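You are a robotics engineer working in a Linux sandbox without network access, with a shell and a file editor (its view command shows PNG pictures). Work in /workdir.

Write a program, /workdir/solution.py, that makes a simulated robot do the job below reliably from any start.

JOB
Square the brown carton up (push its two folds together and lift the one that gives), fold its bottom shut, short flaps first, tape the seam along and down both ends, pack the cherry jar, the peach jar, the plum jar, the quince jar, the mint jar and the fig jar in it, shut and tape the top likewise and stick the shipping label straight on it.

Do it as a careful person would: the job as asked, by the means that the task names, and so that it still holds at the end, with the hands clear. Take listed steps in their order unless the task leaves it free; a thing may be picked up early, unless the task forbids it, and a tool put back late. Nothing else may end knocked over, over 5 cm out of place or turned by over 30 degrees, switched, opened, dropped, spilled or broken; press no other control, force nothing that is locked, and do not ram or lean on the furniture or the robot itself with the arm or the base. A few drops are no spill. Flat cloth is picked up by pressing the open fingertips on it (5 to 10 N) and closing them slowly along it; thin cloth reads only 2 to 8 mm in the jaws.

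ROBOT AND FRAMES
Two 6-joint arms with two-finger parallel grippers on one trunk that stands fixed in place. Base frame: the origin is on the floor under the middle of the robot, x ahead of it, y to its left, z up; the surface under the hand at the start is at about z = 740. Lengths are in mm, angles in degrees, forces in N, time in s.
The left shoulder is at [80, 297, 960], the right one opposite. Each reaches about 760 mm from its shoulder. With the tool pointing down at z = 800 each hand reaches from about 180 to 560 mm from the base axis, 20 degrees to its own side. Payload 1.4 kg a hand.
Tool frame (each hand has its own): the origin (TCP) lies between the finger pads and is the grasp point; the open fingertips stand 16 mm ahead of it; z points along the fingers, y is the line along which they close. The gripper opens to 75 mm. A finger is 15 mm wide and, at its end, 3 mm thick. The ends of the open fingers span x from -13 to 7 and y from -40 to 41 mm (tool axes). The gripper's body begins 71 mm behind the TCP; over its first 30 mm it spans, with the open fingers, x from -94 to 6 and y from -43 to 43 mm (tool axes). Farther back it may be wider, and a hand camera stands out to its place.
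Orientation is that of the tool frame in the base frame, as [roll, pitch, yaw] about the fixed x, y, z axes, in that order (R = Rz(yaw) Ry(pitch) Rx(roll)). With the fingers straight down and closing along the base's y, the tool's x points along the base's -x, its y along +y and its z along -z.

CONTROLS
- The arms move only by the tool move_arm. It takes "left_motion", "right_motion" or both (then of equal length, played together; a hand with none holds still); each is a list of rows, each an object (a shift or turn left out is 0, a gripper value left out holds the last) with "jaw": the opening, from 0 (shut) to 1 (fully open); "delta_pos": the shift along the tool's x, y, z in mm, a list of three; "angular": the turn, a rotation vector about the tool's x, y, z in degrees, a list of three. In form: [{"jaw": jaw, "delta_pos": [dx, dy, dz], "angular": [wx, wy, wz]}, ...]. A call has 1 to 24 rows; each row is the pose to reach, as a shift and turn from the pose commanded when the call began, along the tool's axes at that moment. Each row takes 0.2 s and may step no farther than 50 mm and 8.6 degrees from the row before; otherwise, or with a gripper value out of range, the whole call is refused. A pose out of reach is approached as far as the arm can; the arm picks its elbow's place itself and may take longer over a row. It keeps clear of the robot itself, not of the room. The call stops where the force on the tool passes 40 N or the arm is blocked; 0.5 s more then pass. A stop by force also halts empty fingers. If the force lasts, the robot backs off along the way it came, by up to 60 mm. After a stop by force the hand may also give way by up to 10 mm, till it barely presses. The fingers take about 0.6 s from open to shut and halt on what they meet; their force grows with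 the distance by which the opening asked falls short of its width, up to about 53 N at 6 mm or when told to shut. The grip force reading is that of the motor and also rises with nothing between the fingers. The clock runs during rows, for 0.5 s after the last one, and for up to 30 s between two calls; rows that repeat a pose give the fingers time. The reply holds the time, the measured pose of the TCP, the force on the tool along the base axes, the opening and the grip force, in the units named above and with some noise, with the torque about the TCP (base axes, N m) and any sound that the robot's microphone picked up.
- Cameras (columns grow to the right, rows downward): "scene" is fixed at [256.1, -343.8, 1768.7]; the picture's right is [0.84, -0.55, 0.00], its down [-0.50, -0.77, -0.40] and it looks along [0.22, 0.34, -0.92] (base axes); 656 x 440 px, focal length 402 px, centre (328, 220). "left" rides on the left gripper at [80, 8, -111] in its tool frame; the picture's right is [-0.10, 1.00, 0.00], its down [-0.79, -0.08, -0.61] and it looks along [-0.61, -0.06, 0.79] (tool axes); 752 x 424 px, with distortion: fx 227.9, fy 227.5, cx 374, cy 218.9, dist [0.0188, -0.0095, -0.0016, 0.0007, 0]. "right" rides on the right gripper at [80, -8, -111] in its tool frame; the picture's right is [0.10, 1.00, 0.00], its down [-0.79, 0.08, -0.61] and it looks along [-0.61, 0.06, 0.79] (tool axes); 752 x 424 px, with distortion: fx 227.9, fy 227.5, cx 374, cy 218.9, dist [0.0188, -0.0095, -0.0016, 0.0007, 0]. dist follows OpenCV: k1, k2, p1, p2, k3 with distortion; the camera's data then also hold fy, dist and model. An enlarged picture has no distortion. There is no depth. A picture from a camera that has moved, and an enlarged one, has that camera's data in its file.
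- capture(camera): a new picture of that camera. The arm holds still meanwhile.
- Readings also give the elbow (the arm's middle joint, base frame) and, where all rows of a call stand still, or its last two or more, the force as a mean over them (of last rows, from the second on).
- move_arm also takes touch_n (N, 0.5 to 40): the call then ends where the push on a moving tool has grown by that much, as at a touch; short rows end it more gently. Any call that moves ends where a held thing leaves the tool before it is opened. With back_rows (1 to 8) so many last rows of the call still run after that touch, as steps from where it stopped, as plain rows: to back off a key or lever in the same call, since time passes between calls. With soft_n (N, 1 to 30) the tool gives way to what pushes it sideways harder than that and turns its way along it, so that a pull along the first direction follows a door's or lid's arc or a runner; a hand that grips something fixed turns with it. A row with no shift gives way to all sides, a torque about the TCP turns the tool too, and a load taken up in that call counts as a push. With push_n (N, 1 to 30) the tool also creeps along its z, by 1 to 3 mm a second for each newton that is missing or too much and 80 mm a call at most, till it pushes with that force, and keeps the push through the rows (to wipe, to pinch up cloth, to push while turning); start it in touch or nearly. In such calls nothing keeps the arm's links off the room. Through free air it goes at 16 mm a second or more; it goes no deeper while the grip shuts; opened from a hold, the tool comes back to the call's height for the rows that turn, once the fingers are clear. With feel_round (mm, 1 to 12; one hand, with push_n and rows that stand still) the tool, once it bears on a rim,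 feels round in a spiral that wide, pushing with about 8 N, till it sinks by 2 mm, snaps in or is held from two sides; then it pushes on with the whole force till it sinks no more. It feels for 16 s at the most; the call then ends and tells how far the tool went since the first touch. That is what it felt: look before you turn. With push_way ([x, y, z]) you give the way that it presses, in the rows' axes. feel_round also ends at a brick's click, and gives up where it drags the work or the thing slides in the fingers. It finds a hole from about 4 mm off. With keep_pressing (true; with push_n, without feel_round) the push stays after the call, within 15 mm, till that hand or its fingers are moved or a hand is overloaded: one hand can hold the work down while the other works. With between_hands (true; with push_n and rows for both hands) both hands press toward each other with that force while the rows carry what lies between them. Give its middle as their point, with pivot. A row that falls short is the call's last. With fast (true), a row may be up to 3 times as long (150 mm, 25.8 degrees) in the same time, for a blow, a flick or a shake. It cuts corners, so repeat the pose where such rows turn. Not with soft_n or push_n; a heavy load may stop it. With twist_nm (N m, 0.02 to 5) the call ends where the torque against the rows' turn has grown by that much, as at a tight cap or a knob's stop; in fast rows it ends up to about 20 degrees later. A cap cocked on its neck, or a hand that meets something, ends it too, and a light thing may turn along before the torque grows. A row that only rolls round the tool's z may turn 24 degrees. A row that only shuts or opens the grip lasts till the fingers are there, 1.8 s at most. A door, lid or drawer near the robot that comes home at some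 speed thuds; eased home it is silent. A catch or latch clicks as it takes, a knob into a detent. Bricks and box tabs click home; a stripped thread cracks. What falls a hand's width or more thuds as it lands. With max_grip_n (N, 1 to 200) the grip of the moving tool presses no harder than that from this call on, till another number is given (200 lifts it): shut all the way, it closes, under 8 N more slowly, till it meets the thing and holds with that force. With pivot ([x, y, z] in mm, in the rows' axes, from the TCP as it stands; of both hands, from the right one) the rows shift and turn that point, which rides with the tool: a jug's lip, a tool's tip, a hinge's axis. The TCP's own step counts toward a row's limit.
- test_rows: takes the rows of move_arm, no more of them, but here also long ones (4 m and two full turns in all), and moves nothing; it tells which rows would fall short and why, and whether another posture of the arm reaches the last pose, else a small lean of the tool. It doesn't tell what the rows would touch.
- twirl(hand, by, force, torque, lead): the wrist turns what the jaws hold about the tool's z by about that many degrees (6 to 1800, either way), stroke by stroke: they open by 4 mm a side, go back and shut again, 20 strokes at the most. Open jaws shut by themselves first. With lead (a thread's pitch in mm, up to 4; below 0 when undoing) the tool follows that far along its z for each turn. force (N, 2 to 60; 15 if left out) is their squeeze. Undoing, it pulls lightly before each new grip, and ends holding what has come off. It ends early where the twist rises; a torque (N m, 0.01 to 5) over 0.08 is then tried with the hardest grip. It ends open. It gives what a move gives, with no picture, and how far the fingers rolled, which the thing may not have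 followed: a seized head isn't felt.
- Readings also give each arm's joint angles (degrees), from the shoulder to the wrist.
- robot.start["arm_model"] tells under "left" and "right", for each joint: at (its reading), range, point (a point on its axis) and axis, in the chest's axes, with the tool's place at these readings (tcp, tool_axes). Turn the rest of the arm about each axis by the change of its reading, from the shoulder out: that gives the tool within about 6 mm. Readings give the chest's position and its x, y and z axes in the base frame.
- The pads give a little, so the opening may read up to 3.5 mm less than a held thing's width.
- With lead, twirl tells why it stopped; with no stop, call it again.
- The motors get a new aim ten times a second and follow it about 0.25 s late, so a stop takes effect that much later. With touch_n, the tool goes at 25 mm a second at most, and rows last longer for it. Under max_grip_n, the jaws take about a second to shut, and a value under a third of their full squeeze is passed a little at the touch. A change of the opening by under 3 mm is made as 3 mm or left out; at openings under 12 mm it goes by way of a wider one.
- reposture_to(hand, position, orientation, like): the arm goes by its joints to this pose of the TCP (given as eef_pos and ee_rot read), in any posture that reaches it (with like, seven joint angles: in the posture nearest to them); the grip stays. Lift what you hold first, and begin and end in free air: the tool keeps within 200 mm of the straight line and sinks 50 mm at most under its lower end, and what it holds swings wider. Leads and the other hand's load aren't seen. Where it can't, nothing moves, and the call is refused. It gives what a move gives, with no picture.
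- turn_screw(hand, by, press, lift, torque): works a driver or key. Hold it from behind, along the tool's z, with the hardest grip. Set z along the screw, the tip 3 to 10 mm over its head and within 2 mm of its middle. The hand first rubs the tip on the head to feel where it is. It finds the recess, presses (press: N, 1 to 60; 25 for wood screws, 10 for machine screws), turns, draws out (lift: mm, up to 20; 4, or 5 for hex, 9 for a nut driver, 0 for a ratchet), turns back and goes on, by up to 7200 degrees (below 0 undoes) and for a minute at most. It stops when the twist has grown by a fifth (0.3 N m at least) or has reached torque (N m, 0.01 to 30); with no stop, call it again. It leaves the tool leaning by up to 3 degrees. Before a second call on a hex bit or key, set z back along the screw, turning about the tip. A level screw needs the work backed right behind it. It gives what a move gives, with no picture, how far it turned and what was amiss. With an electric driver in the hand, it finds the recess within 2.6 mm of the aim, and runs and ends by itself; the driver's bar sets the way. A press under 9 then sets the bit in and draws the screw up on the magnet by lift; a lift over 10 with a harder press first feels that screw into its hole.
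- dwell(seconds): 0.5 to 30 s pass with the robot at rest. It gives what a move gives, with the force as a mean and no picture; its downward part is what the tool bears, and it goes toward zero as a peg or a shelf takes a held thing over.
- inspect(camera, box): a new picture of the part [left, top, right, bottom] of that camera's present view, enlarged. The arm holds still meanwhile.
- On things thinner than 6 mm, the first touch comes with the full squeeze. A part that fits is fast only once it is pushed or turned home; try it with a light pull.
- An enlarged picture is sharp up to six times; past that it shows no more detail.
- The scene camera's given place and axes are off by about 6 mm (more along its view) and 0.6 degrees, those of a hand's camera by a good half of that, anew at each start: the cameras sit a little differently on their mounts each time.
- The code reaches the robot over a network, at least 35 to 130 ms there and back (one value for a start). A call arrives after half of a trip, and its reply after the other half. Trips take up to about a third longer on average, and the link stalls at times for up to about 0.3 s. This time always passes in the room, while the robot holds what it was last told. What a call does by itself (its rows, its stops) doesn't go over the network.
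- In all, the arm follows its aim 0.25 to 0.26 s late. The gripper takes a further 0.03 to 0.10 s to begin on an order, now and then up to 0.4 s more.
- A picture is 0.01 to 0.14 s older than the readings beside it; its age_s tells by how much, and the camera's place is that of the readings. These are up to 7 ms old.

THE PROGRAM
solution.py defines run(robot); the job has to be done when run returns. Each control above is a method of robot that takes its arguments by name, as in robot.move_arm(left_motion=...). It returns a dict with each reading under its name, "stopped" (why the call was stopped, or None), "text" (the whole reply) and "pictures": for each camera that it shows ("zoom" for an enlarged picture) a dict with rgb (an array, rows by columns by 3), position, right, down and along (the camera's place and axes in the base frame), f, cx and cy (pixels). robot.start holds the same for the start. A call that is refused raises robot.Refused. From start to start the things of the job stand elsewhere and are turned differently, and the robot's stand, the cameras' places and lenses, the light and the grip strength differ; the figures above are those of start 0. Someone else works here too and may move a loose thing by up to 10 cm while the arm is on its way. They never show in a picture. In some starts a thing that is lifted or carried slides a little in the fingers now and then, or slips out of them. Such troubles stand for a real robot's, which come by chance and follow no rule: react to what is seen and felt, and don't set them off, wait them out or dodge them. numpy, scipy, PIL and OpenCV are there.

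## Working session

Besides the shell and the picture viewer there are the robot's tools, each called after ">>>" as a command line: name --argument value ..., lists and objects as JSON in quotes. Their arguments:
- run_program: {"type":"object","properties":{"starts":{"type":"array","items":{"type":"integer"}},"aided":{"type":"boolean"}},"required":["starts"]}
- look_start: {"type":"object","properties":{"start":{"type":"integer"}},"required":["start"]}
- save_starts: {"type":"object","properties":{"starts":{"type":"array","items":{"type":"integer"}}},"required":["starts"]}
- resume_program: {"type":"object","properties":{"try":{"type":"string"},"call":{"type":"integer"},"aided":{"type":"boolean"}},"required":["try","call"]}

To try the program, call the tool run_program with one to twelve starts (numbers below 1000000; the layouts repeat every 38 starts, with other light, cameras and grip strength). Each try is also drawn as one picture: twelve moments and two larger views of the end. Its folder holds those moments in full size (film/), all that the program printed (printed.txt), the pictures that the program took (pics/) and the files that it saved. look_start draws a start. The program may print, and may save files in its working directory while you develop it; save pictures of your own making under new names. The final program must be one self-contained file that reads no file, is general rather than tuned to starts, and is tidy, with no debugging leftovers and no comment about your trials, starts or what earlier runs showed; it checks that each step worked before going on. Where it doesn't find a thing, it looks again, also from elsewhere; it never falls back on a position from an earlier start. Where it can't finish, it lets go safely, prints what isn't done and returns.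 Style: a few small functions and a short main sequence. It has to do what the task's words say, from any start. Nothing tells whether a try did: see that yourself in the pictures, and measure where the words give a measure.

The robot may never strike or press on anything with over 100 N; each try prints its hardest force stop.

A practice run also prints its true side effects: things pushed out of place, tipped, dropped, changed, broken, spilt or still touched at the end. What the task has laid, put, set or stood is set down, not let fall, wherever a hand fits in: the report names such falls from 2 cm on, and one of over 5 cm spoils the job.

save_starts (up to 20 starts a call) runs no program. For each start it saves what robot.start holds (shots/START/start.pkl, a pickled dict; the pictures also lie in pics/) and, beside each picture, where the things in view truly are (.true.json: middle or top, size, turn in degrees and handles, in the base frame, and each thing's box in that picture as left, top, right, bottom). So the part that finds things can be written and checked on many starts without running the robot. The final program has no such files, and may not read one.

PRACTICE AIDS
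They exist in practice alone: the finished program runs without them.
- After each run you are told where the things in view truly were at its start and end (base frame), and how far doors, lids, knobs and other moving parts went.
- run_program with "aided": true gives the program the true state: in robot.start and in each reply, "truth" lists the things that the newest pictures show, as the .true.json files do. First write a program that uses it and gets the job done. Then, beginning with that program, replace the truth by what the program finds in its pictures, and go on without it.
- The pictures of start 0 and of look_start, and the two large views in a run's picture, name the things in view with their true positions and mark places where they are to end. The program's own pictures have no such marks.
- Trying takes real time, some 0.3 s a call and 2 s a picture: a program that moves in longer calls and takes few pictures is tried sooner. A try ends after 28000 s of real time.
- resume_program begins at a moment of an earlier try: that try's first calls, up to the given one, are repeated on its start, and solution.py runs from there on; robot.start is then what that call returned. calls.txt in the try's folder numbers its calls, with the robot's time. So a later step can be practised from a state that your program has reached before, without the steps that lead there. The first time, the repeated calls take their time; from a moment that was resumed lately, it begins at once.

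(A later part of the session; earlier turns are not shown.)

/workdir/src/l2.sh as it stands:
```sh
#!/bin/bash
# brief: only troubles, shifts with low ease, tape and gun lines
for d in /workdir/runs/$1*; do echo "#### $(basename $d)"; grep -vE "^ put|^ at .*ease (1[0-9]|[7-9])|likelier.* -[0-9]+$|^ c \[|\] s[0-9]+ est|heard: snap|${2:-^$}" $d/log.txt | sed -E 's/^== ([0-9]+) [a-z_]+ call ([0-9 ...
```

>>> run_program --starts '[2,7,11,13,15,18,19,22]' --aided true

```text
start 2: the program ran to its end; ended at 1728 s after 824 calls; force stops 0; side effects: none; picture: runs/103_start2/film.png
truly, at the start (base frame, mm): cherry jar middle [468.0, 228.0, 770.0], turned -154.0 degrees; brown carton inside top [399.0, 29.0, 818.0], turned -101.0 degrees; peach jar middle [668.0, 145.0, 770.0], turned 93.0 degrees; plum jar middle [492.0, 316.0, 770.0], turned -70.0 degrees; quince jar middle [651.0, 233.0, 770.0], turned -153.0 degrees; mint jar middle [663.0, 349.0, 770.0], turned 112.0 degrees; fig jar middle [488.0, 471.0, 770.0], turned 95.0 degrees; shipping label middle [583.0, -451.0, 815.0], turned -117.0 degrees; brown carton back bottom flap middle [328.0, -110.0, 751.0], turned to 0.0 degrees (shut 90.0, open 0.0); brown carton front bottom flap middle [356.0, 37.0, 742.0], turned to 0.0 degrees (shut 90.0, open 0.0); brown carton left bottom flap middle [366.0, 71.0, 748.0], turned to 0.0 degrees (shut 90.0, open 0.0); brown carton back wall middle [411.0, -125.0, 751.0], turned to 178.0 degrees (shut 90.0, open 0.0); brown carton left wall middle [445.0, 57.0, 748.0], turned to 2.0 degrees (shut 90.0, open 0.0); brown carton back top flap middle [493.0, -141.0, 751.0], turned to 0.0 degrees (shut 90.0, open 0.0); brown carton front top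 flap middle [521.0, 7.0, 742.0], turned to 0.0 degrees (shut 90.0, open 0.0); brown carton left top flap middle [523.0, 42.0, 748.0], turned to 0.0 degrees (shut 90.0, open 0.0)
truly, at the end (base frame, mm): brown carton middle [526.0, 26.0, 787.0], turned -42.0 degrees; shipping label middle [457.0, -70.0, 835.0], turned -134.0 degrees; brown carton back top flap middle [449.0, -60.0, 833.0], turned to 90.1 degrees (shut 90.0, open 0.0); brown carton back wall middle [423.0, -88.0, 787.0], turned to 90.1 degrees (shut 90.0, open 0.0); brown carton left top flap middle [420.0, 18.0, 829.0], turned to 89.9 degrees (shut 90.0, open 0.0); brown carton left wall middle [392.0, 44.0, 787.0], turned to 89.9 degrees (shut 90.0, open 0.0); brown carton right top flap middle [529.0, -81.0, 829.0], turned to 89.9 degrees (shut 90.0, open 0.0); brown carton front top flap middle [500.0, -3.0, 833.0], turned to 90.2 degrees (shut 90.0, open 0.0); brown carton back bottom flap middle [449.0, -60.0, 742.0], turned to 90.0 degrees (shut 90.0, open 0.0); brown carton right wall middle [557.0, -106.0, 787.0], turned to 89.9 degrees (shut 90.0, open 0.0); red tape gun middle [572.0, -312.0, 769.0], turned -1.0 degrees
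truly, parts that move: brown carton back bottom flap turns from 90 (shut) to 0 (open) degrees: 0 at the start, -42.9 to 90.4 on the way, 90 at the end; brown carton front bottom flap turns from 90 (shut) to 0 (open) degrees: 0 at the start, 0 to 90.4 on the way, 90 at the end; brown carton left bottom flap turns from 90 (shut) to 0 (open) degrees: 0 at the start, 0 to 142.7 on the way, 89.7 at the end; brown carton back wall turns from 90 (shut) to 0 (open) degrees: 178 at the start, 45 to 178 on the way, 90.1 at the end; brown carton left wall turns from 90 (shut) to 0 (open) degrees: 2 at the start, 2 to 135 on the way, 89.9 at the end; brown carton back top flap turns from 90 (shut) to 0 (open) degrees: 0 at the start, -3.9 to 90.3 on the way, 90.1 at the end; brown carton front top flap turns from 90 (shut) to 0 (open) degrees: 0 at the start, -15.9 to 90.3 on the way, 90.2 at the end; brown carton left top flap turns from 90 (shut) to 0 (open) degrees: 0 at the start, -0.8 to 105.2 on the way, 89.9 at the end

start 7: the program ran to its end; ended at 1116 s after 615 calls; force stops 2, the hardest at 40 N; side effects: none; picture: runs/103_start7/film.png
truly, at the start (base frame, mm): brown carton middle [443.0, 69.0, 742.0], turned -88.0 degrees; cherry jar middle [330.0, 224.0, 770.0], turned 34.0 degrees; brown carton inside top [403.0, 68.0, 818.0], turned -88.0 degrees; peach jar middle [481.0, 487.0, 770.0], turned -6.0 degrees; plum jar middle [356.0, 324.0, 770.0], turned 22.0 degrees; quince jar middle [528.0, 405.0, 770.0], turned 143.0 degrees; mint jar middle [319.0, 437.0, 770.0], turned -148.0 degrees; fig jar middle [552.0, 218.0, 770.0], turned 137.0 degrees; shipping label middle [534.0, -477.0, 815.0], turned -74.0 degrees; brown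 carton front bottom flap middle [359.0, 66.0, 742.0], turned to 0.0 degrees (shut 90.0, open 0.0); brown carton left bottom flap middle [361.0, 101.0, 748.0], turned to 0.0 degrees (shut 90.0, open 0.0); brown carton back bottom flap middle [365.0, -84.0, 751.0], turned to 0.0 degrees (shut 90.0, open 0.0); brown carton left wall middle [441.0, 104.0, 748.0], turned to 2.0 degrees (shut 90.0, open 0.0); brown carton back wall middle [449.0, -80.0, 751.0], turned to 178.0 degrees (shut 90.0, open 0.0); brown carton left top flap middle [521.0, 108.0, 748.0], turned to 0.0 degrees (shut 90.0, open 0.0); brown carton front top flap middle [527.0, 73.0, 742.0], turned to 0.0 degrees (shut 90.0, open 0.0)
truly, at the end (base frame, mm): brown carton middle [568.0, 87.0, 861.0], turned 137.0 degrees; cherry jar middle [359.0, 588.0, 770.0], turned 7.0 degrees; brown carton inside top [515.0, 32.0, 901.0], turned 137.0 degrees; peach jar middle [481.0, 487.0, 770.0], turned -6.0 degrees; plum jar middle [356.0, 324.0, 770.0], turned 22.0 degrees; quince jar middle [303.0, 544.0, 770.0], turned -122.0 degrees; mint jar middle [319.0, 437.0, 770.0], turned -148.0 degrees; fig jar middle [423.0, 546.0, 770.0], turned 4.0 degrees; shipping label middle [534.0, -477.0, 815.0], turned -74.0 degrees; brown carton front bottom flap middle [567.0, 87.0, 945.0], turned to 1.5 degrees (shut 90.0, open 0.0); brown carton right bottom flap middle [462.0, 82.0, 907.0], turned to 85.0 degrees (shut 90.0, open 0.0); brown carton right wall middle [434.0, 107.0, 861.0], turned to 90.7 degrees (shut 90.0, open 0.0); brown carton left bottom flap middle [569.0, -20.0, 906.0], turned to 86.5 degrees (shut 90.0, open 0.0); brown carton back bottom flap middle [479.0, -10.0, 938.0], turned to 35.8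 degrees (shut 90.0, open 0.0); brown carton front top flap middle [567.0, 87.0, 778.0], turned to 1.3 degrees (shut 90.0, open 0.0); brown carton left wall middle [597.0, -46.0, 861.0], turned to 90.7 degrees (shut 90.0, open 0.0)
truly, parts that move: brown carton front bottom flap turns from 90 (shut) to 0 (open) degrees: 0 at the start, 0 to 16.5 on the way, 1.5 at the end; brown carton left bottom flap turns from 90 (shut) to 0 (open) degrees: 0 at the start, 0 to 142.4 on the way, 86.5 at the end; brown carton back bottom flap turns from 90 (shut) to 0 (open) degrees: 0 at the start, -42.7 to 66.4 on the way, 35.8 at the end; brown carton left wall turns from 90 (shut) to 0 (open) degrees: 2 at the start, 2 to 135 on the way, 90.7 at the end; brown carton back wall turns from 90 (shut) to 0 (open) degrees: 178 at the start, 45 to 178 on the way, 89.3 at the end; brown carton left top flap turns from 90 (shut) to 0 (open) degrees: 0 at the start, -0.7 to 0.4 on the way, 0.3 at the end; brown carton front top flap turns from 90 (shut) to 0 (open) degrees: 0 at the start, -4.1 to 1.5 on the way, 1.3 at the end; brown carton right bottom flap turns from 90 (shut) to 0 (open) degrees: -0 at the start, -0.1 to 140.7 on the way, 85 at the end

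start 11: the program ran to its end; ended at 1897 s after 906 calls; force stops 0; side effects: none; picture: runs/103_start11/film.png
truly, at the start (base frame, mm): cherry jar middle [330.0, 453.0, 770.0], turned 12.0 degrees; brown carton inside top [446.0, 91.0, 818.0], turned -113.0 degrees; peach jar middle [455.0, 253.0, 770.0], turned 151.0 degrees; plum jar middle [315.0, 234.0, 770.0], turned 154.0 degrees; quince jar middle [370.0, 343.0, 770.0], turned 39.0 degrees; mint jar middle [619.0, 253.0, 770.0], turned -113.0 degrees; fig jar middle [481.0, 374.0, 770.0], turned -177.0 degrees; shipping label middle [398.0, -480.0, 815.0], turned -95.0 degrees; brown carton back bottom flap middle [347.0, -30.0, 751.0], turned to 0.0 degrees (shut 90.0, open 0.0); brown carton back wall middle [424.0, -63.0, 751.0], turned to 178.0 degrees (shut 90.0, open 0.0); brown carton front bottom flap middle [406.0, 108.0, 742.0], turned to 0.0 degrees (shut 90.0, open 0.0); brown carton left bottom flap middle [423.0, 139.0, 748.0], turned to 0.0 degrees (shut 90.0, open 0.0); brown carton back top flap middle [502.0, -95.0, 751.0], turned to 0.0 degrees (shut 90.0, open 0.0); brown carton left wall middle [497.0, 108.0, 748.0], turned to 2.0 degrees (shut 90.0, open 0.0); brown carton front top flap middle [560.0, 43.0, 742.0], turned to 0.0 degrees (shut 90.0, open 0.0); brown carton left top flap middle [570.0, 76.0, 748.0], turned to 0.0 degrees (shut 90.0, open 0.0)
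truly, at the end (base frame, mm): brown carton middle [515.0, 48.0, 787.0], turned -41.0 degrees; shipping label middle [440.0, -38.0, 835.0], turned 50.0 degrees; brown carton left top flap middle [413.0, 37.0, 829.0], turned to 89.9 degrees (shut 90.0, open 0.0); brown carton left wall middle [383.0, 61.0, 787.0], turned to 87.4 degrees (shut 90.0, open 0.0); brown carton back top flap middle [445.0, -43.0, 833.0], turned to 90.2 degrees (shut 90.0, open 0.0); brown carton back wall middle [420.0, -72.0, 787.0], turned to 92.6 degrees (shut 90.0, open 0.0); red tape gun middle [472.0, -295.0, 769.0], turned 9.0 degrees; brown carton front top flap middle [490.0, 19.0, 833.0], turned to 90.2 degrees (shut 90.0, open 0.0); brown carton right top flap middle [523.0, -61.0, 829.0], turned to 89.9 degrees (shut 90.0, open 0.0); label feeder middle [424.0, -483.0, 777.0], turned -95.0 degrees; brown carton right wall middle [553.0, -85.0, 787.0], turned to 87.4 degrees (shut 90.0, open 0.0)
truly, parts that move: brown carton back bottom flap turns from 90 (shut) to 0 (open) degrees: 0 at the start, -42.6 to 90.3 on the way, 90 at the end; brown carton back wall turns from 90 (shut) to 0 (open) degrees: 178 at the start, 45 to 178 on the way, 92.6 at the end; brown carton front bottom flap turns from 90 (shut) to 0 (open) degrees: 0 at the start, 0 to 90.3 on the way, 90 at the end; brown carton left bottom flap turns from 90 (shut) to 0 (open) degrees: 0 at the start, 0 to 144.1 on the way, 89.7 at the end; brown carton back top flap turns from 90 (shut) to 0 (open) degrees: 0 at the start, -2.7 to 90.3 on the way, 90.2 at the end; brown carton left wall turns from 90 (shut) to 0 (open) degrees: 2 at the start, 2 to 135 on the way, 87.4 at the end; brown carton front top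 flap turns from 90 (shut) to 0 (open) degrees: 0 at the start, -2.3 to 90.3 on the way, 90.2 at the end; brown carton left top flap turns from 90 (shut) to 0 (open) degrees: 0 at the start, -1.7 to 106.3 on the way, 89.9 at the end

start 13: the program ran to its end; ended at 1549 s after 798 calls; force stops 0; side effects: none; picture: runs/103_start13/film.png
truly, at the start (base frame, mm): brown carton middle [469.0, 20.0, 742.0], turned -77.0 degrees; cherry jar middle [583.0, 237.0, 770.0], turned -92.0 degrees; brown carton inside top [431.0, 11.0, 818.0], turned -77.0 degrees; peach jar middle [681.0, 202.0, 770.0], turned 148.0 degrees; plum jar middle [411.0, 323.0, 770.0], turned 33.0 degrees; quince jar middle [386.0, 237.0, 770.0], turned 140.0 degrees; mint jar middle [497.0, 245.0, 770.0], turned -94.0 degrees; fig jar middle [403.0, 411.0, 770.0], turned -107.0 degrees; shipping label middle [608.0, -487.0, 815.0], turned -53.0 degrees; brown carton front bottom flap middle [388.0, 2.0, 742.0], turned to 0.0 degrees (shut 90.0, open 0.0); brown carton left bottom flap middle [384.0, 37.0, 748.0], turned to 0.0 degrees (shut 90.0, open 0.0); brown carton back bottom flap middle [420.0, -145.0, 751.0], turned to 0.0 degrees (shut 90.0, open 0.0); brown carton left wall middle [462.0, 54.0, 748.0], turned to 2.0 degrees (shut 90.0, open 0.0); brown carton back wall middle [502.0, -126.0, 751.0], turned to 178.0 degrees (shut 90.0, open 0.0); brown carton left top flap middle [540.0, 72.0, 748.0], turned to 0.0 degrees (shut 90.0, open 0.0); brown carton front top flap middle [551.0, 38.0, 742.0], turned to 0.0 degrees (shut 90.0, open 0.0)
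truly, at the end (base frame, mm): brown carton middle [537.0, 25.0, 787.0], turned -43.0 degrees; shipping label middle [455.0, -62.0, 835.0], turned 48.0 degrees; brown carton back top flap middle [459.0, -60.0, 833.0], turned to 90.1 degrees (shut 90.0, open 0.0); brown carton back wall middle [433.0, -88.0, 787.0], turned to 90.4 degrees (shut 90.0, open 0.0); brown carton left top flap middle [432.0, 19.0, 829.0], turned to 89.9 degrees (shut 90.0, open 0.0); brown carton left wall middle [403.0, 44.0, 787.0], turned to 89.6 degrees (shut 90.0, open 0.0); brown carton right top flap middle [539.0, -82.0, 829.0], turned to 89.9 degrees (shut 90.0, open 0.0); brown carton front top flap middle [511.0, -3.0, 833.0], turned to 90.2 degrees (shut 90.0, open 0.0); red tape gun middle [521.0, -305.0, 769.0], turned 2.0 degrees; brown carton right wall middle [567.0, -108.0, 787.0], turned to 89.6 degrees (shut 90.0, open 0.0)
truly, parts that move: brown carton front bottom flap turns from 90 (shut) to 0 (open) degrees: 0 at the start, 0 to 90.5 on the way, 90 at the end; brown carton left bottom flap turns from 90 (shut) to 0 (open) degrees: 0 at the start, 0 to 142.1 on the way, 89.7 at the end; brown carton back bottom flap turns from 90 (shut) to 0 (open) degrees: 0 at the start, -38.7 to 90.5 on the way, 90 at the end; brown carton left wall turns from 90 (shut) to 0 (open) degrees: 2 at the start, 2 to 135 on the way, 89.6 at the end; brown carton back wall turns from 90 (shut) to 0 (open) degrees: 178 at the start, 45 to 178 on the way, 90.4 at the end; brown carton left top flap turns from 90 (shut) to 0 (open) degrees: 0 at the start, -0.6 to 104.9 on the way, 89.9 at the end; brown carton front top flap turns from 90 (shut) to 0 (open) degrees: 0 at the start,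 -3.4 to 90.3 on the way, 90.2 at the end; brown carton right bottom flap turns from 90 (shut) to 0 (open) degrees: -0 at the start, -0.1 to 142.8 on the way, 89.7 at the end

start 15: the program ran to its end; ended at 954 s after 504 calls; force stops 0; side effects: post carton is still touched; post carton right bottom is still touched; post carton back bottom is still touched; picture: runs/103_start15/film.png
truly, at the start (base frame, mm): brown carton middle [404.0, 42.0, 742.0], turned -84.0 degrees; cherry jar middle [593.0, 381.0, 770.0], turned 110.0 degrees; brown carton inside top [365.0, 38.0, 818.0], turned -84.0 degrees; peach jar middle [570.0, 285.0, 770.0], turned -22.0 degrees; plum jar middle [393.0, 305.0, 770.0], turned -81.0 degrees; quince jar middle [348.0, 219.0, 770.0], turned 65.0 degrees; mint jar middle [695.0, 333.0, 770.0], turned 49.0 degrees; fig jar middle [499.0, 450.0, 770.0], turned 166.0 degrees; shipping label middle [567.0, -471.0, 815.0], turned -93.0 degrees; brown carton front bottom flap middle [321.0, 34.0, 742.0], turned to 0.0 degrees (shut 90.0, open 0.0); brown carton left bottom flap middle [321.0, 69.0, 748.0], turned to 0.0 degrees (shut 90.0, open 0.0); brown carton back bottom flap middle [336.0, -115.0, 751.0], turned to 0.0 degrees (shut 90.0, open 0.0); brown carton left wall middle [400.0, 77.0, 748.0], turned to 2.0 degrees (shut 90.0, open 0.0); brown carton back wall middle [419.0, -107.0, 751.0], turned to 178.0 degrees (shut 90.0, open 0.0); brown carton left top flap middle [480.0, 85.0, 748.0], turned to 0.0 degrees (shut 90.0, open 0.0); brown carton front top flap middle [487.0, 51.0, 742.0], turned to 0.0 degrees (shut 90.0, open 0.0)
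truly, at the end (base frame, mm): brown carton middle [492.0, -5.0, 861.0], turned 144.0 degrees; cherry jar middle [410.0, 551.0, 770.0], turned -148.0 degrees; brown carton inside top [448.0, -68.0, 901.0], turned 144.0 degrees; peach jar middle [422.0, 477.0, 770.0], turned -53.0 degrees; plum jar middle [409.0, 388.0, 770.0], turned -82.0 degrees; quince jar middle [484.0, 374.0, 770.0], turned 31.0 degrees; mint jar middle [343.0, 498.0, 770.0], turned 122.0 degrees; fig jar middle [348.0, 423.0, 770.0], turned 20.0 degrees; shipping label middle [567.0, -471.0, 815.0], turned -93.0 degrees; brown carton right bottom flap middle [384.0, -24.0, 903.0], turned to 89.8 degrees (shut 90.0, open 0.0); brown carton front bottom flap middle [492.0, -6.0, 945.0], turned to 1.4 degrees (shut 90.0, open 0.0); brown carton right wall middle [354.0, -1.0, 861.0], turned to 87.5 degrees (shut 90.0, open 0.0); brown carton back bottom flap middle [415.0, -103.0, 932.0], turned to 49.6 degrees (shut 90.0, open 0.0); brown carton left bottom flap middle [506.0, -108.0, 906.0], turned to 85.9 degrees (shut 90.0, open 0.0); brown carton back wall middle [398.0, -126.0, 861.0], turned to 92.5 degrees (shut 90.0, open 0.0); brown carton front top flap middle [493.0, -4.0, 778.0], turned to -2.4 degrees (shut 90.0, open 0.0)
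truly, parts that move: brown carton front bottom flap turns from 90 (shut) to 0 (open) degrees: 0 at the start, -0.8 to 12.2 on the way, 1.4 at the end; brown carton left bottom flap turns from 90 (shut) to 0 (open) degrees: 0 at the start, 0 to 141.8 on the way, 85.9 at the end; brown carton back bottom flap turns from 90 (shut) to 0 (open) degrees: 0 at the start, -42 to 84.8 on the way, 49.6 at the end; brown carton left wall turns from 90 (shut) to 0 (open) degrees: 2 at the start, 2 to 135 on the way, 87.4 at the end; brown carton back wall turns from 90 (shut) to 0 (open) degrees: 178 at the start, 45 to 178 on the way, 92.5 at the end; brown carton left top flap turns from 90 (shut) to 0 (open) degrees: 0 at the start, -0.9 to 0.4 on the way, 0.2 at the end; brown carton front top flap turns from 90 (shut) to 0 (open) degrees: 0 at the start, -3 to 3.5 on the way, -2.4 at the end; brown carton back top flap turns from 90 (shut) to 0 (open) degrees: 0 at the start, -3.9 to 1.9 on the way, 1.9 at the end

start 18: the program ran to its end; ended at 304 s after 182 calls; force stops 0; side effects: none; picture: runs/103_start18/film.png
truly, at the start (base frame, mm): brown carton middle [390.0, 160.0, 742.0], turned -90.0 degrees; cherry jar middle [403.0, 326.0, 770.0], turned -178.0 degrees; brown carton inside top [350.0, 160.0, 818.0], turned -90.0 degrees; peach jar middle [448.0, 518.0, 770.0], turned -76.0 degrees; plum jar middle [218.0, 285.0, 770.0], turned 2.0 degrees; quince jar middle [574.0, 468.0, 770.0], turned 13.0 degrees; mint jar middle [346.0, 539.0, 770.0], turned 162.0 degrees; fig jar middle [596.0, 334.0, 770.0], turned -74.0 degrees; shipping label middle [475.0, -340.0, 815.0], turned -90.0 degrees; brown carton back bottom flap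 middle [306.0, 10.0, 751.0], turned to 0.0 degrees (shut 90.0, open 0.0); brown carton back wall middle [390.0, 10.0, 751.0], turned to 178.0 degrees (shut 90.0, open 0.0); brown carton left bottom flap middle [310.0, 195.0, 748.0], turned to 0.0 degrees (shut 90.0, open 0.0); brown carton front bottom flap middle [306.0, 160.0, 742.0], turned to 0.0 degrees (shut 90.0, open 0.0); brown carton left wall middle [390.0, 195.0, 748.0], turned to 2.0 degrees (shut 90.0, open 0.0); brown carton back top flap middle [474.0, 10.0, 751.0], turned to 0.0 degrees (shut 90.0, open 0.0); red tape gun middle [399.0, -196.0, 769.0], turned 10.0 degrees
truly, at the end (base frame, mm): brown carton middle [390.0, 160.0, 742.0], turned -90.0 degrees; cherry jar middle [403.0, 326.0, 770.0], turned -178.0 degrees; brown carton inside top [350.0, 160.0, 818.0], turned -90.0 degrees; peach jar middle [448.0, 518.0, 770.0], turned -76.0 degrees; plum jar middle [218.0, 285.0, 770.0], turned 2.0 degrees; quince jar middle [305.0, 583.0, 770.0], turned -30.0 degrees; mint jar middle [346.0, 539.0, 770.0], turned 162.0 degrees; fig jar middle [467.0, 430.0, 770.0], turned -134.0 degrees; shipping label middle [475.0, -340.0, 815.0], turned -90.0 degrees; brown carton left bottom flap middle [310.0, 195.0, 748.0], turned to 0.0 degrees (shut 90.0, open 0.0); brown carton front bottom flap middle [306.0, 160.0, 742.0], turned to 0.0 degrees (shut 90.0, open 0.0); brown carton left wall middle [390.0, 195.0, 748.0], turned to 2.0 degrees (shut 90.0, open 0.0); brown carton left top flap middle [470.0, 195.0, 748.0], turned to 0.0 degrees (shut 90.0, open 0.0); brown carton front top flap middle [474.0, 160.0, 742.0], turned to 0.0 degrees (shut 90.0, open 0.0); brown carton back bottom flap middle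 [306.0, 10.0, 751.0], turned to 0.0 degrees (shut 90.0, open 0.0); brown carton back wall middle [390.0, 10.0, 751.0], turned to 178.0 degrees (shut 90.0, open 0.0)
truly, parts that move: brown carton back bottom flap turns from 90 (shut) to 0 (open) degrees: 0 at the start, 0 to 0 on the way, 0 at the end; brown carton back wall turns from 90 (shut) to 0 (open) degrees: 178 at the start, 178 to 178 on the way, 178 at the end; brown carton left bottom flap turns from 90 (shut) to 0 (open) degrees: 0 at the start, 0 to 0 on the way, 0 at the end; brown carton front bottom flap turns from 90 (shut) to 0 (open) degrees: 0 at the start, 0 to 0 on the way, 0 at the end; brown carton left wall turns from 90 (shut) to 0 (open) degrees: 2 at the start, 2 to 2 on the way, 2 at the end; brown carton back top flap turns from 90 (shut) to 0 (open) degrees: 0 at the start, 0 to 0 on the way, 0 at the end; brown carton left top flap turns from 90 (shut) to 0 (open) degrees: 0 at the start, 0 to 0 on the way, 0 at the end; brown carton front top flap turns from 90 (shut) to 0 (open) degrees: 0 at the start, 0 to 0 on the way, 0 at the end

start 19: the program ran to its end; ended at 1473 s after 766 calls; force stops 3, the hardest at 56 N; side effects: post jar is still touched; picture: runs/103_start19/film.png
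truly, at the start (base frame, mm): brown carton middle [326.0, 8.0, 742.0], turned -56.0 degrees; cherry jar middle [320.0, 257.0, 770.0], turned -24.0 degrees; brown carton inside top [294.0, -15.0, 818.0], turned -56.0 degrees; peach jar middle [448.0, 304.0, 770.0], turned 121.0 degrees; plum jar middle [228.0, 360.0, 770.0], turned 112.0 degrees; quince jar middle [373.0, 386.0, 770.0], turned -76.0 degrees; mint jar middle [442.0, 208.0, 770.0], turned -79.0 degrees; fig jar middle [562.0, 304.0, 770.0], turned -13.0 degrees; shipping label middle [357.0, -545.0, 815.0], turned -66.0 degrees; brown carton left bottom flap middle [240.0, -8.0, 748.0], turned to 0.0 degrees (shut 90.0, open 0.0); brown carton front bottom flap middle [257.0, -39.0, 742.0], turned to 0.0 degrees (shut 90.0, open 0.0); brown carton left wall middle [307.0, 37.0, 748.0], turned to 2.0 degrees (shut 90.0, open 0.0); brown carton back bottom flap middle [340.0, -164.0, 751.0], turned to 0.0 degrees (shut 90.0, open 0.0); brown carton back wall middle [410.0, -117.0, 751.0], turned to 178.0 degrees (shut 90.0, open 0.0); brown carton left top flap middle [373.0, 81.0, 748.0], turned to 0.0 degrees (shut 90.0, open 0.0); brown carton front top flap middle [396.0, 54.0, 742.0], turned to 0.0 degrees (shut 90.0, open 0.0)
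truly, at the end (base frame, mm): brown carton middle [437.0, 125.0, 787.0], turned -28.0 degrees; cherry jar middle [359.0, 121.0, 778.0], turned -164.0 degrees; brown carton inside top [401.0, 57.0, 748.0], turned -28.0 degrees; peach jar middle [419.0, 87.0, 774.0], turned -132.0 degrees; plum jar middle [224.0, 360.0, 771.0], turned 112.0 degrees; quince jar middle [477.0, 57.0, 778.0], turned -147.0 degrees; mint jar middle [448.0, -11.0, 778.0], turned -19.0 degrees; fig jar middle [326.0, 49.0, 778.0], turned -175.0 degrees; shipping label middle [357.0, -545.0, 815.0], turned -66.0 degrees; brown carton left wall middle [301.0, 110.0, 787.0], turned to 90.5 degrees (shut 90.0, open 0.0); brown carton left top flap middle [302.0, 110.0, 867.0], turned to 1.1 degrees (shut 90.0, open 0.0); brown carton left bottom flap middle [335.0, 92.0, 746.0], turned to 89.8 degrees (shut 90.0, open 0.0); brown carton back top flap middle [363.0, -10.0, 871.0], turned to 0.2 degrees (shut 90.0, open 0.0); brown carton front top flap middle [437.0, 124.0, 871.0], turned to 1.3 degrees (shut 90.0, open 0.0); brown carton front bottom flap middle [419.0, 91.0, 742.0], turned to 90.1 degrees (shut 90.0, open 0.0); brown carton back wall middle [363.0, -10.0, 787.0], turned to 89.5 degrees (shut 90.0, open 0.0)
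truly, parts that move: brown carton left bottom flap turns from 90 (shut) to 0 (open) degrees: 0 at the start, 0 to 142.2 on the way, 89.8 at the end; brown carton front bottom flap turns from 90 (shut) to 0 (open) degrees: 0 at the start, 0 to 90.5 on the way, 90.1 at the end; brown carton left wall turns from 90 (shut) to 0 (open) degrees: 2 at the start, 2 to 135 on the way, 90.5 at the end; brown carton back bottom flap turns from 90 (shut) to 0 (open) degrees: 0 at the start, -43.7 to 90.6 on the way, 90 at the end; brown carton back wall turns from 90 (shut) to 0 (open) degrees: 178 at the start, 45 to 178 on the way, 89.5 at the end; brown carton left top flap turns from 90 (shut) to 0 (open) degrees: 0 at the start, -1.2 to 1.2 on the way, 1.1 at the end; brown carton front top flap turns from 90 (shut) to 0 (open) degrees: 0 at the start, -9 to 11.3 on the way, 1.3 at the end; brown carton back top flap turns from 90 (shut) to 0 (open) degrees: 0 at the start, -9 to 1.9 on the way, 0.2 at the end

start 22: the program ran to its end; ended at 361 s after 181 calls; force stops 0; side effects: none; picture: runs/103_start22/film.png
truly, at the start (base frame, mm): brown carton middle [340.0, 10.0, 742.0], turned -90.0 degrees; cherry jar middle [418.0, 389.0, 770.0], turned -39.0 degrees; brown carton inside top [300.0, 10.0, 818.0], turned -90.0 degrees; peach jar middle [244.0, 246.0, 770.0], turned -80.0 degrees; plum jar middle [536.0, 202.0, 770.0], turned -174.0 degrees; quince jar middle [280.0, 325.0, 770.0], turned -24.0 degrees; mint jar middle [446.0, 301.0, 770.0], turned 9.0 degrees; fig jar middle [514.0, -36.0, 770.0], turned -65.0 degrees; shipping label middle [425.0, -490.0, 815.0], turned -90.0 degrees; brown carton back bottom flap middle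 [256.0, -140.0, 751.0], turned to 0.0 degrees (shut 90.0, open 0.0); brown carton front bottom flap middle [256.0, 10.0, 742.0], turned to 0.0 degrees (shut 90.0, open 0.0); brown carton back wall middle [340.0, -140.0, 751.0], turned to 178.0 degrees (shut 90.0, open 0.0); brown carton left bottom flap middle [260.0, 45.0, 748.0], turned to 0.0 degrees (shut 90.0, open 0.0); brown carton left wall middle [340.0, 45.0, 748.0], turned to 2.0 degrees (shut 90.0, open 0.0); brown carton back top flap middle [424.0, -140.0, 751.0], turned to 0.0 degrees (shut 90.0, open 0.0); brown carton front top flap middle [424.0, 10.0, 742.0], turned to 0.0 degrees (shut 90.0, open 0.0)
truly, at the end (base frame, mm): cherry jar middle [445.0, 460.0, 770.0], turned -1.0 degrees; brown carton inside top [486.0, 306.0, 818.0], turned -111.0 degrees; peach jar middle [335.0, 532.0, 770.0], turned 11.0 degrees; plum jar middle [467.0, 505.0, 770.0], turned 26.0 degrees; quince jar middle [280.0, 325.0, 770.0], turned -24.0 degrees; mint jar middle [259.0, 530.0, 770.0], turned -1.0 degrees; fig jar middle [412.0, 548.0, 770.0], turned 24.0 degrees; shipping label middle [425.0, -490.0, 815.0], turned -90.0 degrees; brown carton back wall middle [470.0, 152.0, 751.0], turned to 178.0 degrees (shut 90.0, open 0.0); brown carton back top flap middle [548.0, 122.0, 751.0], turned to -0.7 degrees (shut 90.0, open 0.0); brown carton back bottom flap middle [391.0, 182.0, 751.0], turned to 0.0 degrees (shut 90.0, open 0.0); brown carton right wall middle [457.0, 119.0, 744.0], turned to 2.0 degrees (shut 90.0, open 0.0); brown carton left wall middle [536.0, 325.0, 748.0], turned to 2.0 degrees (shut 90.0, open 0.0); brown carton front top flap middle [602.0, 262.0, 742.0], turned to 0.1 degrees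 (shut 90.0, open 0.0); brown carton front bottom flap middle [445.0, 322.0, 742.0], turned to 0.0 degrees (shut 90.0, open 0.0); brown carton right top flap middle [532.0, 91.0, 744.0], turned to 0.0 degrees (shut 90.0, open 0.0)
truly, parts that move: brown carton back bottom flap turns from 90 (shut) to 0 (open) degrees: 0 at the start, 0 to 0 on the way, 0 at the end; brown carton front bottom flap turns from 90 (shut) to 0 (open) degrees: 0 at the start, 0 to 0.1 on the way, 0 at the end; brown carton back wall turns from 90 (shut) to 0 (open) degrees: 178 at the start, 178 to 178 on the way, 178 at the end; brown carton left bottom flap turns from 90 (shut) to 0 (open) degrees: 0 at the start, -0.1 to 0 on the way, -0.1 at the end; brown carton left wall turns from 90 (shut) to 0 (open) degrees: 2 at the start, 2 to 2 on the way, 2 at the end; brown carton back top flap turns from 90 (shut) to 0 (open) degrees: 0 at the start, -0.7 to 0 on the way, -0.7 at the end; brown carton front top flap turns from 90 (shut) to 0 (open) degrees: 0 at the start, 0 to 0.1 on the way, 0.1 at the end; brown carton left top flap turns from 90 (shut) to 0 (open) degrees: 0 at the start, 0 to 0 on the way, 0 at the end
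```

```bash
cd /workdir/src; ./l2.sh 103 "^ tape |gun in hand|^ shift.*ease (1[0-9]|[6-9])" 190
```

```text
#### 103_start11
=0@0 =1@51 =2@90 =3@103 =4@176  fold short 141 n 14 lag6/-1 f5,5 lag6/-1 f3,4
=5@218  at [474 -28 -36] ease 23
 fold long 90 n 12 lag7/1 f3,4 lag7/-1 f1,4
TROUBLE 1 a flap jams, or has slipped from the fingertips fold:1736 < fold:2236 < fold_bottom_longs:1784
 [250] | l [444 18 914] off [-1 -2 1] P[1 -2 -4] w0.0 | r [419 -16 912] off [-0 -1 -1] P[4 2 -4] w0.0
 [251] tr1 est [474 -28 -36 87 0 70 49 70] sup [0.81, 0.84, 0.93] true [443 -80 861] az -30 up -1.00 bbf:21 bw:93 lbf:87 rw:87
 at [437 -79 -28] ease 6
 fold long 90 n 9 lag6/-5 f4,0 lag3/3 f0,2
TROUBLE 2 a flap jams, or has slipped from the fingertips fold:1736 < fold:2236 < fold_bottom_longs:1784
 [274] | l [399 -38 908] off [-3 -3 -5] P[-0 0 -0] w0.0 | r [383 -80 913] off [2 -6 -0] P[5 5 -6] w0.0
 [275] tr2 est [437 -79 -28 90 49 70 0 70] sup [0.93, 0.6, 0.64] true [471 -25 861] az -27 up -1.00 bbf:21 bw:93 fbf:55 lbf:89 rbf:98 rw:87
 at [462 -46 -27] ease 2
 at [462 -46 -27] ease 24
 fold long 90 n 11 lag10/9 f14,22 lag7/7 f0,2
TROUBLE 3 a flap jams, or has slipped from the fingertips fold:1736 < fold:2236 < fold_bottom_longs:1784
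TROUBLE 4 the carton was moved confirm:1142 < face_flaps:1713 < face_longs:1773 < fold_bottom_longs:1782
=6@465 =7@534 =8@578 =9@696 =10@761 =11@805 =12@861 =13@892 =14@906 
#### 103_start13
=0@0 =1@51 =2@116 =3@130 =4@210  fold short 141 n 14 lag5/-2 f5,4 lag6/0 f3,4
=5@252  at [470 -27 -37] ease 23
 fold long 90 n 11 lag7/1 f9,11 lag6/0 f3,7
=6@291  at [462 -40 -38] ease 6
TROUBLE 1 the gun has slipped in the fingers tape_seam:1904
 [307] | l [418 -7 905] off [-6 3 -8] P[-0 1 -16] w48.3 | r [514 -203 1174] off [-0 0 6] P[1 2 -1] w21.9
 [308] tr1 est [462 -40 -38 90 52 85 52 85] sup [0.9, 0.97, 0.96] true [481 -30 861] az -38 up -1.00 bw:90 rw:90
 truth {'cherry': [365.0, 592.0, 770.0], 'peach': [418.0, 552.0, 770.0], 'quince': [470.0, 479.0, 770.0], 'mint': [345.0, 508.0, 770.0], 'label': [608.0, -487.0, 815.0], 'gun': [541.0, -213.
 at [460 -39 -38] ease 6
=7@372  shift hug lr [373 -1 -7] to [440 0 -5] ease 20
 at [441 -4 -5] ease 21
=8@429 =9@546  fold short 108 n 11 lag3/2 f2,6 lag5/1 f2,6
 fold first_long 41 n 4 lag4/1 f7,7
 fold first_long 90 n 5 lag2/2 f6,11
=10@611  fold long 90 n 4 lag-1/-1 f2,0
TROUBLE 2 a flap jams, or has slipped from the fingertips fold:1736 < fold:2236 < fold_top_longs:1816
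 [636] | l [486 56 893] off [2 0 -0] P[1 -1 -1] w0.0 | r [415 -20 838] off [2 -1 -1] P[-0 0 -0] w0.0
 [637] tr2 est [465 -39 -44 90 0 88 0 88] sup [0.92, 0.91, 0.85] true [485 -31 787] az -43 up 1.00 bw:90 lw:90
 fold long 90 n 9 lag2/2 f1,3
TROUBLE 3 a flap jams, or has slipped from the fingertips fold:1736 < fold:2236 < fold_top_longs:1816
=11@703 =12@753 =13@783 =14@798 
#### 103_start15
=0@0 =1@51 =2@130 =3@144 =4@220  fold short 141 n 14 lag5/2 f3,5 lag4/1 f3,5
=5@262  at [477 -29 -37] ease 21
 fold long 90 n 11 lag6/0 f1,1 lag5/0 f0,4
TROUBLE 1 a flap jams, or has slipped from the fingertips fold:1736 < fold:2236 < fold_bottom_longs:1784
 [293] | l [446 16 913] off [-2 -3 0] P[0 -1 -1] w0.0 | r [421 -14 913] off [-1 1 -0] P[4 2 -4] w0.0
 [294] tr1 est [477 -29 -37 87 0 70 0 70] sup [0.82, 0.8, 0.92] true [447 -69 861] az -31 up -1.00 bbf:26 bw:92 lbf:86 rbf:88 rw:88
 fold short 141 n 7 lag3/1 f3,4 lag2/0 f3,4
 at [477 -29 -37] ease 21
 fold long 90 n 9 lag5/2 f0,-2 lag3/-3 f4,4
TROUBLE 2 a flap jams, or has slipped from the fingertips fold:1736 < fold:2236 < fold_bottom_longs:1784
 [366] | l [447 18 913] off [-2 -2 0] P[0 -3 -1] w0.0 | r [421 -16 910] off [-2 -1 -3] P[2 1 -4] w0.0
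 [367] tr2 est [477 -29 -37 88 49 70 0 70] sup [0.78, 0.82, 0.83] true [448 -70 861] az -27 up -1.00 bbf:30 bw:92 lbf:86 rw:88
 at [444 -79 -27] ease 6
 fold long 90 n 9 lag5/-1 f0,-2 lag3/-4 f0,-2
TROUBLE 3 a flap jams, or has slipped from the fingertips fold:1736 < fold:2236 < fold_bottom_longs:1784
TROUBLE 4 a flap jams, or has slipped from the fingertips fold:1736 < fold:2236 < fold_bottom_longs:1784
TROUBLE 5 a flap jams, or has slipped from the fingertips fold:1736 < fold:2236 < fold_bottom_longs:1784
FAILED AssertionError() 
#### 103_start18
=0@0 =1@51  [80] STOP ["left hand: row 4 (row 4: the arm would meet the robot's body; short by 13.0 mm and 0.0 degrees)"]
 [82] STOP ["left hand: row 1 (row 1: the arm would meet the robot's body; short by 43.0 mm and 0.0 degrees)"]
TROUBLE 1 a pose was not reached check:339 < take:1182 < move_jar:1274 < clear_jars:1281
 [84] | l [219 289 823] off [-0 -0 -0] P[-0 -0 1] w0.0 | r [282 -225 1073] off [-0 -0 -0] P[-0 -0 1] w0.0
 [85] tr1 est [392 85 0 178 0 0 0 0] sup [] bw:178 lw:2
 [105] STOP ["left hand: row 4 (row 4: the arm would meet the robot's body; short by 10.0 mm and 0.0 degrees)"]
 [107] STOP ["left hand: row 1 (row 1: the arm would meet the robot's body; short by 39.0 mm and 1.0 degrees)"]
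TROUBLE 2 a pose was not reached check:339 < take:1182 < move_jar:1274 < clear_jars:1281
 [109] | l [224 291 820] off [-0 -0 -0] P[-0 -0 1] w0.0 | r [279 -231 1068] off [-0 -0 -0] P[-0 -0 1] w0.0
 [110] tr2 est [389 89 0 178 0 0 0 0] sup [1.0] bw:178 lw:2
 [117] STOP ["left hand: row 5 (row 5: the arm would meet the robot's body; short by 6.0 mm and 6.0 degrees)"]
 [129] STOP ["left hand: row 3 (row 3: the arm would meet the robot's body; short by 4.0 mm and 0.0 degrees)"]
 [131] STOP ["left hand: row 1 (row 1: the arm would meet the robot's body; short by 44.0 mm and 1.0 degrees)"]
TROUBLE 3 a pose was not reached check:339 < take:1182 < move_jar:1274 < clear_jars:1281
TROUBLE 4 a pose was not reached check:339 < take:1182 < move_jar:1274 < clear_jars:1281
TROUBLE 5 a pose was not reached check:339 < take:1182 < move_jar:1274 < clear_jars:1281
FAILED AssertionError() 
#### 103_start19
=0@0 =1@51 =2@107 =3@119  [143] STOP stopped in row 3 (right hand): the force on the tool passed its limit at 45 N (the re []
TROUBLE 1 stopped in row 3 (right hand): the force on the to check:339 < touch_down:352 < skim:1570 < hook_flap:1585 < square_up:1668
 [145] | l [499 -110 762] off [-0 -0 -0] P[0 -0 -2] w0.0 | r [357 -241 748] off [-0 -0 -0] P[2 1 -2] w56.2
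 [146] tr1 est [474 -119 19 178 0 0 0 0] sup [0.99, 0.96, 0.94] bw:178 lw:2
 [162] STOP stopped in row 3 (right hand): the force on the tool passed its limit at 56 N (the re []
TROUBLE 2 stopped in row 3 (right hand): the force on the to check:339 < touch_down:352 < skim:1570 < hook_flap:1585 < square_up:1668
 [164] | l [503 -104 761] off [-0 -0 -0] P[0 -1 -2] w0.0 | r [361 -237 748] off [-0 -0 -0] P[0 0 -0] w55.9
 [165] tr2 est [480 -115 20 178 0 0 0 0] sup [0.94, 0.99, 0.97] bw:178 lw:2
 [181] STOP stopped in row 3 (right hand): the force on the tool passed its limit at 46 N (the re []
TROUBLE 3 stopped in row 3 (right hand): the force on the to check:339 < touch_down:352 < skim:1570 < hook_flap:1585 < square_up:1668
=4@252 =5@294 TROUBLE 4 a flap jams, or has slipped from the fingertips fold:1736 < fold:2236 < fold_bottom_longs:1784
TROUBLE 5 a flap jams, or has slipped from the fingertips fold:1736 < fold:2236 < fold_bottom_longs:1784
=6@445 =7@495 =8@558 TROUBLE 6 a pose was not reached check:339 < take:1182 < pack_jar:1938 < pack_jars:1954
TROUBLE 7 a pose was not reached check:339 < take:1182 < pack_jar:1938 < pack_jars:1954
TROUBLE 8 a pose was not reached check:339 < take:1182 < pack_jar:1938 < pack_jars:1954
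TROUBLE 9 a pose was not reached check:339 < take:1182 < pack_jar:1938 < pack_jars:1954
TROUBLE 10 a pose was not reached check:339 < take:1182 < pack_jar:1938 < pack_jars:1954
FAILED AssertionError() 
#### 103_start2
=0@0 =1@51 TROUBLE 1 something stands where the jar is to go put:1214 < store_jar:1265 < move_jar:1275 < clear_jars:1281
 [100] | l [409 455 842] off [2 0 4] P[0 0 -9] w49.0 | r [282 -226 1072] off [3 3 4] P[0 0 -0] w0.0
 [101] tr1 est [415 -56 -11 178 0 0 0 0] sup [] bw:178 lw:2
 truth {'cherry': [413.0, 456.0, 831.0], 'peach': [418.0, 545.0, 770.0], 'plum': [492.0, 316.0, 770.0], 'quince': [347.0, 591.0, 770.0], 'mint': [355.0, 505.0, 770.0], 'fig': [429.0, 475.0, 
=2@151 =3@163 =4@236  fold short 141 n 14 lag6/1 f3,4 lag5/1 f3,4
=5@278  at [474 -30 -36] ease 23
 fold long 90 n 11 lag6/2 f11,11 lag7/3 f3,6
=6@317  at [456 -51 -35] ease 6
=7@375  at [475 -51 -13] ease 20
=8@432 =9@550  fold short 108 n 11 lag6/6 f3,4 lag5/3 f3,7
 fold first_long 41 n 4 lag5/1 f8,10
 fold first_long 90 n 5 lag9/6 f0,1
TROUBLE 2 a flap jams, or has slipped from the fingertips fold:1736 < fold:2236 < fold_top_shorts:1807
 [608] | l [368 46 834] off [-6 1 -5] P[5 -1 -3] w0.0 | r [283 -232 1068] off [4 -3 0] P[-0 -1 2] w0.0
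 [609] tr2 est [417 -17 -72 91 0 64 0 64] sup [0.81, 0.89, 0.94] true [459 -8 787] az -88 up 1.00 btf:2 bw:90 ltf:62 lw:90 rtf:63
 fold short 108 n 5 lag7/7 f2,4 lag4/4 f2,7
 fold first_long 41 n 4 lag6/2 f8,11
 fold first_long 90 n 5 lag5/5 f7,6
=10@678  fold long 90 n 4 lag4/4 f2,6
 fold long 90 n 10 lag7/3 f6,10
=11@722  [759] heard: rip, snap, rip
=12@780 =13@810 =14@824 
#### 103_start22
=0@0 =1@51 =2@107 =3@122  shift drag lr [336 -68 0] to [485 220 -20] ease 4
 at [494 216 -21] ease 4
 [139] STOP ['right hand: row 13 (row 13: the arm would meet the other arm; short by 42.0 mm and 3.0 degrees)']
TROUBLE 1 a pose was not reached check:339 < travel:992 < hook_flap:1582 < square_up:1668
 [141] | l [518 215 789] off [-0 -0 -0] P[-0 -0 -0] w0.0 | r [426 86 915] off [-0 -0 -0] P[0 -0 -1] w55.7
 [142] tr1 est [494 216 -21 178 0 0 0 0] sup [0.81, 0.95, 0.99] bw:178 lw:2 rw:2
 [147] STOP ['left hand: row 2 (row 2: the arm would meet the other arm; short by 8.0 mm and 1.0 degrees)']
 at [491 216 -21] ease 6
 [153] STOP ['right hand: row 13 (row 13: the arm would meet the other arm; short by 38.0 mm and 2.0 degrees)']
TROUBLE 2 a pose was not reached check:339 < travel:992 < hook_flap:1582 < square_up:1668
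 [155] | l [510 212 791] off [-0 -0 -0] P[-0 -0 -1] w0.0 | r [421 89 910] off [-0 -0 -0] P[0 -0 -0] w55.9
 [156] tr2 est [491 216 -21 178 0 0 0 0] sup [0.95, 0.99, 0.96] bw:178 lw:2 rw:2
 [161] STOP ['left hand: row 4 (row 4: the arm would meet the other arm; short by 27.0 mm and 4.0 degrees)']
TROUBLE 3 a pose was not reached check:339 < travel:992 < rest:999 < see_carton:1124
TROUBLE 4 a pose was not reached check:339 < travel:992 < rest:999 < see_carton:1124
TROUBLE 5 a pose was not reached check:339 < travel:992 < rest:999 < see_carton:1124
FAILED AssertionError() 
#### 103_start7
=0@0 =1@51 =2@92 =3@105 =4@180  fold short 141 n 14 lag6/-1 f3,4 lag5/0 f4,4
=5@222  at [466 -17 -37] ease 25
 fold long 90 n 12 lag6/0 f0,1 lag8/0 f0,4
TROUBLE 1 a flap jams, or has slipped from the fingertips fold:1736 < fold:2236 < fold_bottom_longs:1784
 [255] | l [435 28 912] off [-1 -3 -0] P[0 -2 -1] w0.0 | r [410 -1 913] off [-1 2 -0] P[4 2 -4] w0.0
 [256] tr1 est [466 -17 -37 90 0 70 0 70] sup [0.77, 0.86, 0.94] true [437 -68 861] az -33 up -1.00 bbf:25 bw:91 fbf:3 lbf:86 rbf:88 rw:89
 fold short 141 n 7 lag3/1 f2,3 lag3/1 f2,4
 at [471 -32 -38] ease 20
 fold long 90 n 10 lag7/-3 f0,-2 lag5/-3 f0,1
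TROUBLE 2 a flap jams, or has slipped from the fingertips fold:1736 < fold:2236 < fold_bottom_longs:1784
 [330] | l [448 18 913] off [4 1 0] P[-1 -3 -1] w0.0 | r [417 -20 910] off [1 -3 -3] P[2 1 -1] w0.0
 [331] tr2 est [471 -32 -38 89 0 70 0 70] sup [0.89, 0.84, 0.96] true [445 -79 861] az -35 up -1.00 bbf:54 bw:91 fbf:4 lbf:86 rbf:92 rw:89
 at [364 4 -86] ease 20
 fold short 141 n 7 lag2/2 f2,4 lag3/3 f3,5
 at [481 17 -45] ease -19
 at [481 17 -45] ease 5
 [438] STOP stopped in row 5 (left hand): the force on the tool passed its limit at 40 N (the rea []
TROUBLE 3 stopped in row 5 (left hand): the force on the too check:339 < travel:992 < face_flaps:1712 < face_longs:1773 < fold_bottom_longs:1782
TROUBLE 4 the left hand cannot reach its work travel:977 < face_flaps:1712 < face_longs:1773 < fold_bottom_longs:1782
TROUBLE 5 stopped in row 2 (left hand): the force on the too check:339 < travel:995 < face_flaps:1712 < face_longs:1773 < fold_bottom_longs:1782
FAILED AssertionError() 
```

```bash
cd /workdir/runs; for s in 7 11 15 19 2 13; do echo $s; grep "on_long" 103_start$s/folds.txt | head -1 | tr -d ','; grep "s4 est" 103_start$s/log.txt; done; grep -h "s4 est" 099_*/log.txt | cut -c1-150
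```

```text
7
on_long 90 [[[4 4 5 6 5 -11 -13 -6 0 0 0 0] [3 5 6 8 11 12 8 3 0 0 0 0] [2 4 6 7 8 2 1 2 2 1 1 1]] [[4 8 3 5 6 -6 -6 -3 -3 -3 -2 0] [3 5 7 7 8 10 7 5 3 2 1 0] [4 5 8 10 12 5 2 3 3 5 4 4]]]
 [222] s4 est [399 67 -82 89 -20 85 0 85] sup [0.89, 0.88, 0.86] true [408 68 861] az -83 up -1.00 bbf:-10 bw:91 fbf:0 lbf:86 rbf:85 rtf:-0 rw:89
11
on_long 90 [[[4 4 5 7 -4 -11 -6 -3 0 1 1 1] [3 5 6 9 11 10 5 3 2 2 2 3] [3 5 6 9 3 3 3 2 3 2 3 4]] [[7 5 3 5 -2 -9 -4 -2 0 -1 -1 -1] [3 6 6 7 8 7 4 2 2 2 1 1] [3 6 7 10 8 2 1 2 5 5 4 4]]]
 [218] s4 est [394 67 -83 89 -20 85 0 85] sup [0.82, 0.78, 0.76] true [395 65 861] az -84 up -1.00 bbf:-10 bw:91 fbf:0 lbf:87 rbf:89 rtf:1 rw:89
15
on_long 90 [[[2 4 5 6 5 -15 -11 -2 2 0 0] [3 4 5 8 10 12 6 1 0 1 1] [2 3 5 6 9 -2 -2 1 2 1 1]] [[5 4 1 2 3 -6 -3 -5 -4 -5 0] [3 5 7 7 8 9 7 6 4 2 0] [2 4 8 6 8 3 4 2 4 3 4]]]
 [262] s4 est [418 24 -87 89 -20 85 0 85] sup [0.9, 0.84, 0.9] true [422 34 861] az -87 up -1.00 bbf:-9 bw:91 fbf:0 lbf:83 lw:89 rbf:86 rw:89
19
on_long 90 [[[4 4 6 7 4 4 -12 -7 -1 -1 -1] [3 5 6 9 11 13 14 9 7 6 6] [3 3 7 10 8 11 3 8 9 8 8]] [[4 6 2 4 3 3 -4 -8 -8 -7 -3] [3 5 7 8 9 11 12 10 7 4 1] [2 5 9 9 7 10 5 4 4 3 4]]]
 [294] s4 est [371 -26 -89 90 -20 85 0 85] sup [0.8, 0.91, 0.79] true [377 -25 861] az -89 up -1.00 bbf:-10 bw:90 fbf:0 lbf:86 lw:90 rbf:86 rw:90
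2
on_long 90 [[[4 4 6 5 1 -1 -2 -3 2 2 2] [3 5 6 9 11 11 11 10 9 10 11] [2 3 5 7 5 5 7 8 11 12 11]] [[7 5 3 3 3 0 -2 -5 -8 -4 3] [3 6 7 8 10 11 11 10 8 5 3] [3 5 10 9 10 8 8 7 5 6 6]]]
 [278] s4 est [419 25 -86 88 -20 85 0 85] sup [0.86, 0.83, 0.82] true [425 28 861] az -87 up -1.00 bbf:-10 bw:92 fbf:0 lbf:86 lw:88 rbf:87 rw:88
13
on_long 90 [[[4 4 7 5 2 0 -3 -3 -2 2 1] [3 4 6 9 11 12 12 10 9 8 9] [3 3 6 7 7 8 6 6 7 11 11]] [[4 6 5 4 3 0 -1 -5 -8 -6 0] [3 5 7 8 10 11 11 10 8 5 3] [2 4 9 10 10 8 9 8 8 7 7]]]
 [252] s4 est [407 60 -85 90 -20 85 0 85] sup [0.87, 0.84, 0.89] true [426 70 861] az -85 up -1.00 bbf:-9 bw:91 fbf:0 lbf:86 lw:89 rbf:86 rw:89
 [241] s4 est [397 73 -81 88 -20 83 0 83] sup [0.82, 0.81, 0.85] true [394 81 861] az -82 up -1.00 bbf:-10 bw:93 fbf:0 lbf:84 rbf:82 rtf:0 rw:87
 [215] s4 est [392 69 -83 91 -20 83 0 83] sup [0.8, 0.8, 0.8] true [394 66 861] az -83 up -1.00 bbf:-10 bw:89 fbf:0 lbf:85 rbf:88 rtf:1 rw:91
 [262] s4 est [418 17 -87 88 -20 83 0 83] sup [0.82, 0.85, 0.79] true [422 26 861] az -87 up -1.00 bbf:-10 bw:92 fbf:0 lbf:81 lw:88 rbf:86 rw:88
 [220] s4 est [396 68 -82 90 -20 83 0 83] sup [0.8, 0.86, 0.85] true [405 74 861] az -81 up -1.00 bbf:-10 bw:91 fbf:0 lbf:83 lw:89 rbf:84 rw:89
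 [250] s4 est [374 -26 -90 90 -20 83 0 83] sup [0.8, 0.8, 0.79] true [378 -23 861] az -90 up -1.00 bbf:-10 bw:90 fbf:0 lbf:86 lw:90 rbf:87 rw:90
 [245] s4 est [413 22 -86 89 -20 83 0 83] sup [0.81, 0.76, 0.81] true [412 25 861] az -87 up -1.00 bbf:-9 bw:91 fbf:0 lbf:85 lw:89 rbf:83 rw:89
 [269] s4 est [393 61 -82 90 -20 83 0 83] sup [0.86, 0.81, 0.77] true [389 62 861] az -83 up -1.00 bbf:-10 bw:91 fbf:0 lbf:84 lw:89 rbf:84 rw:89
```

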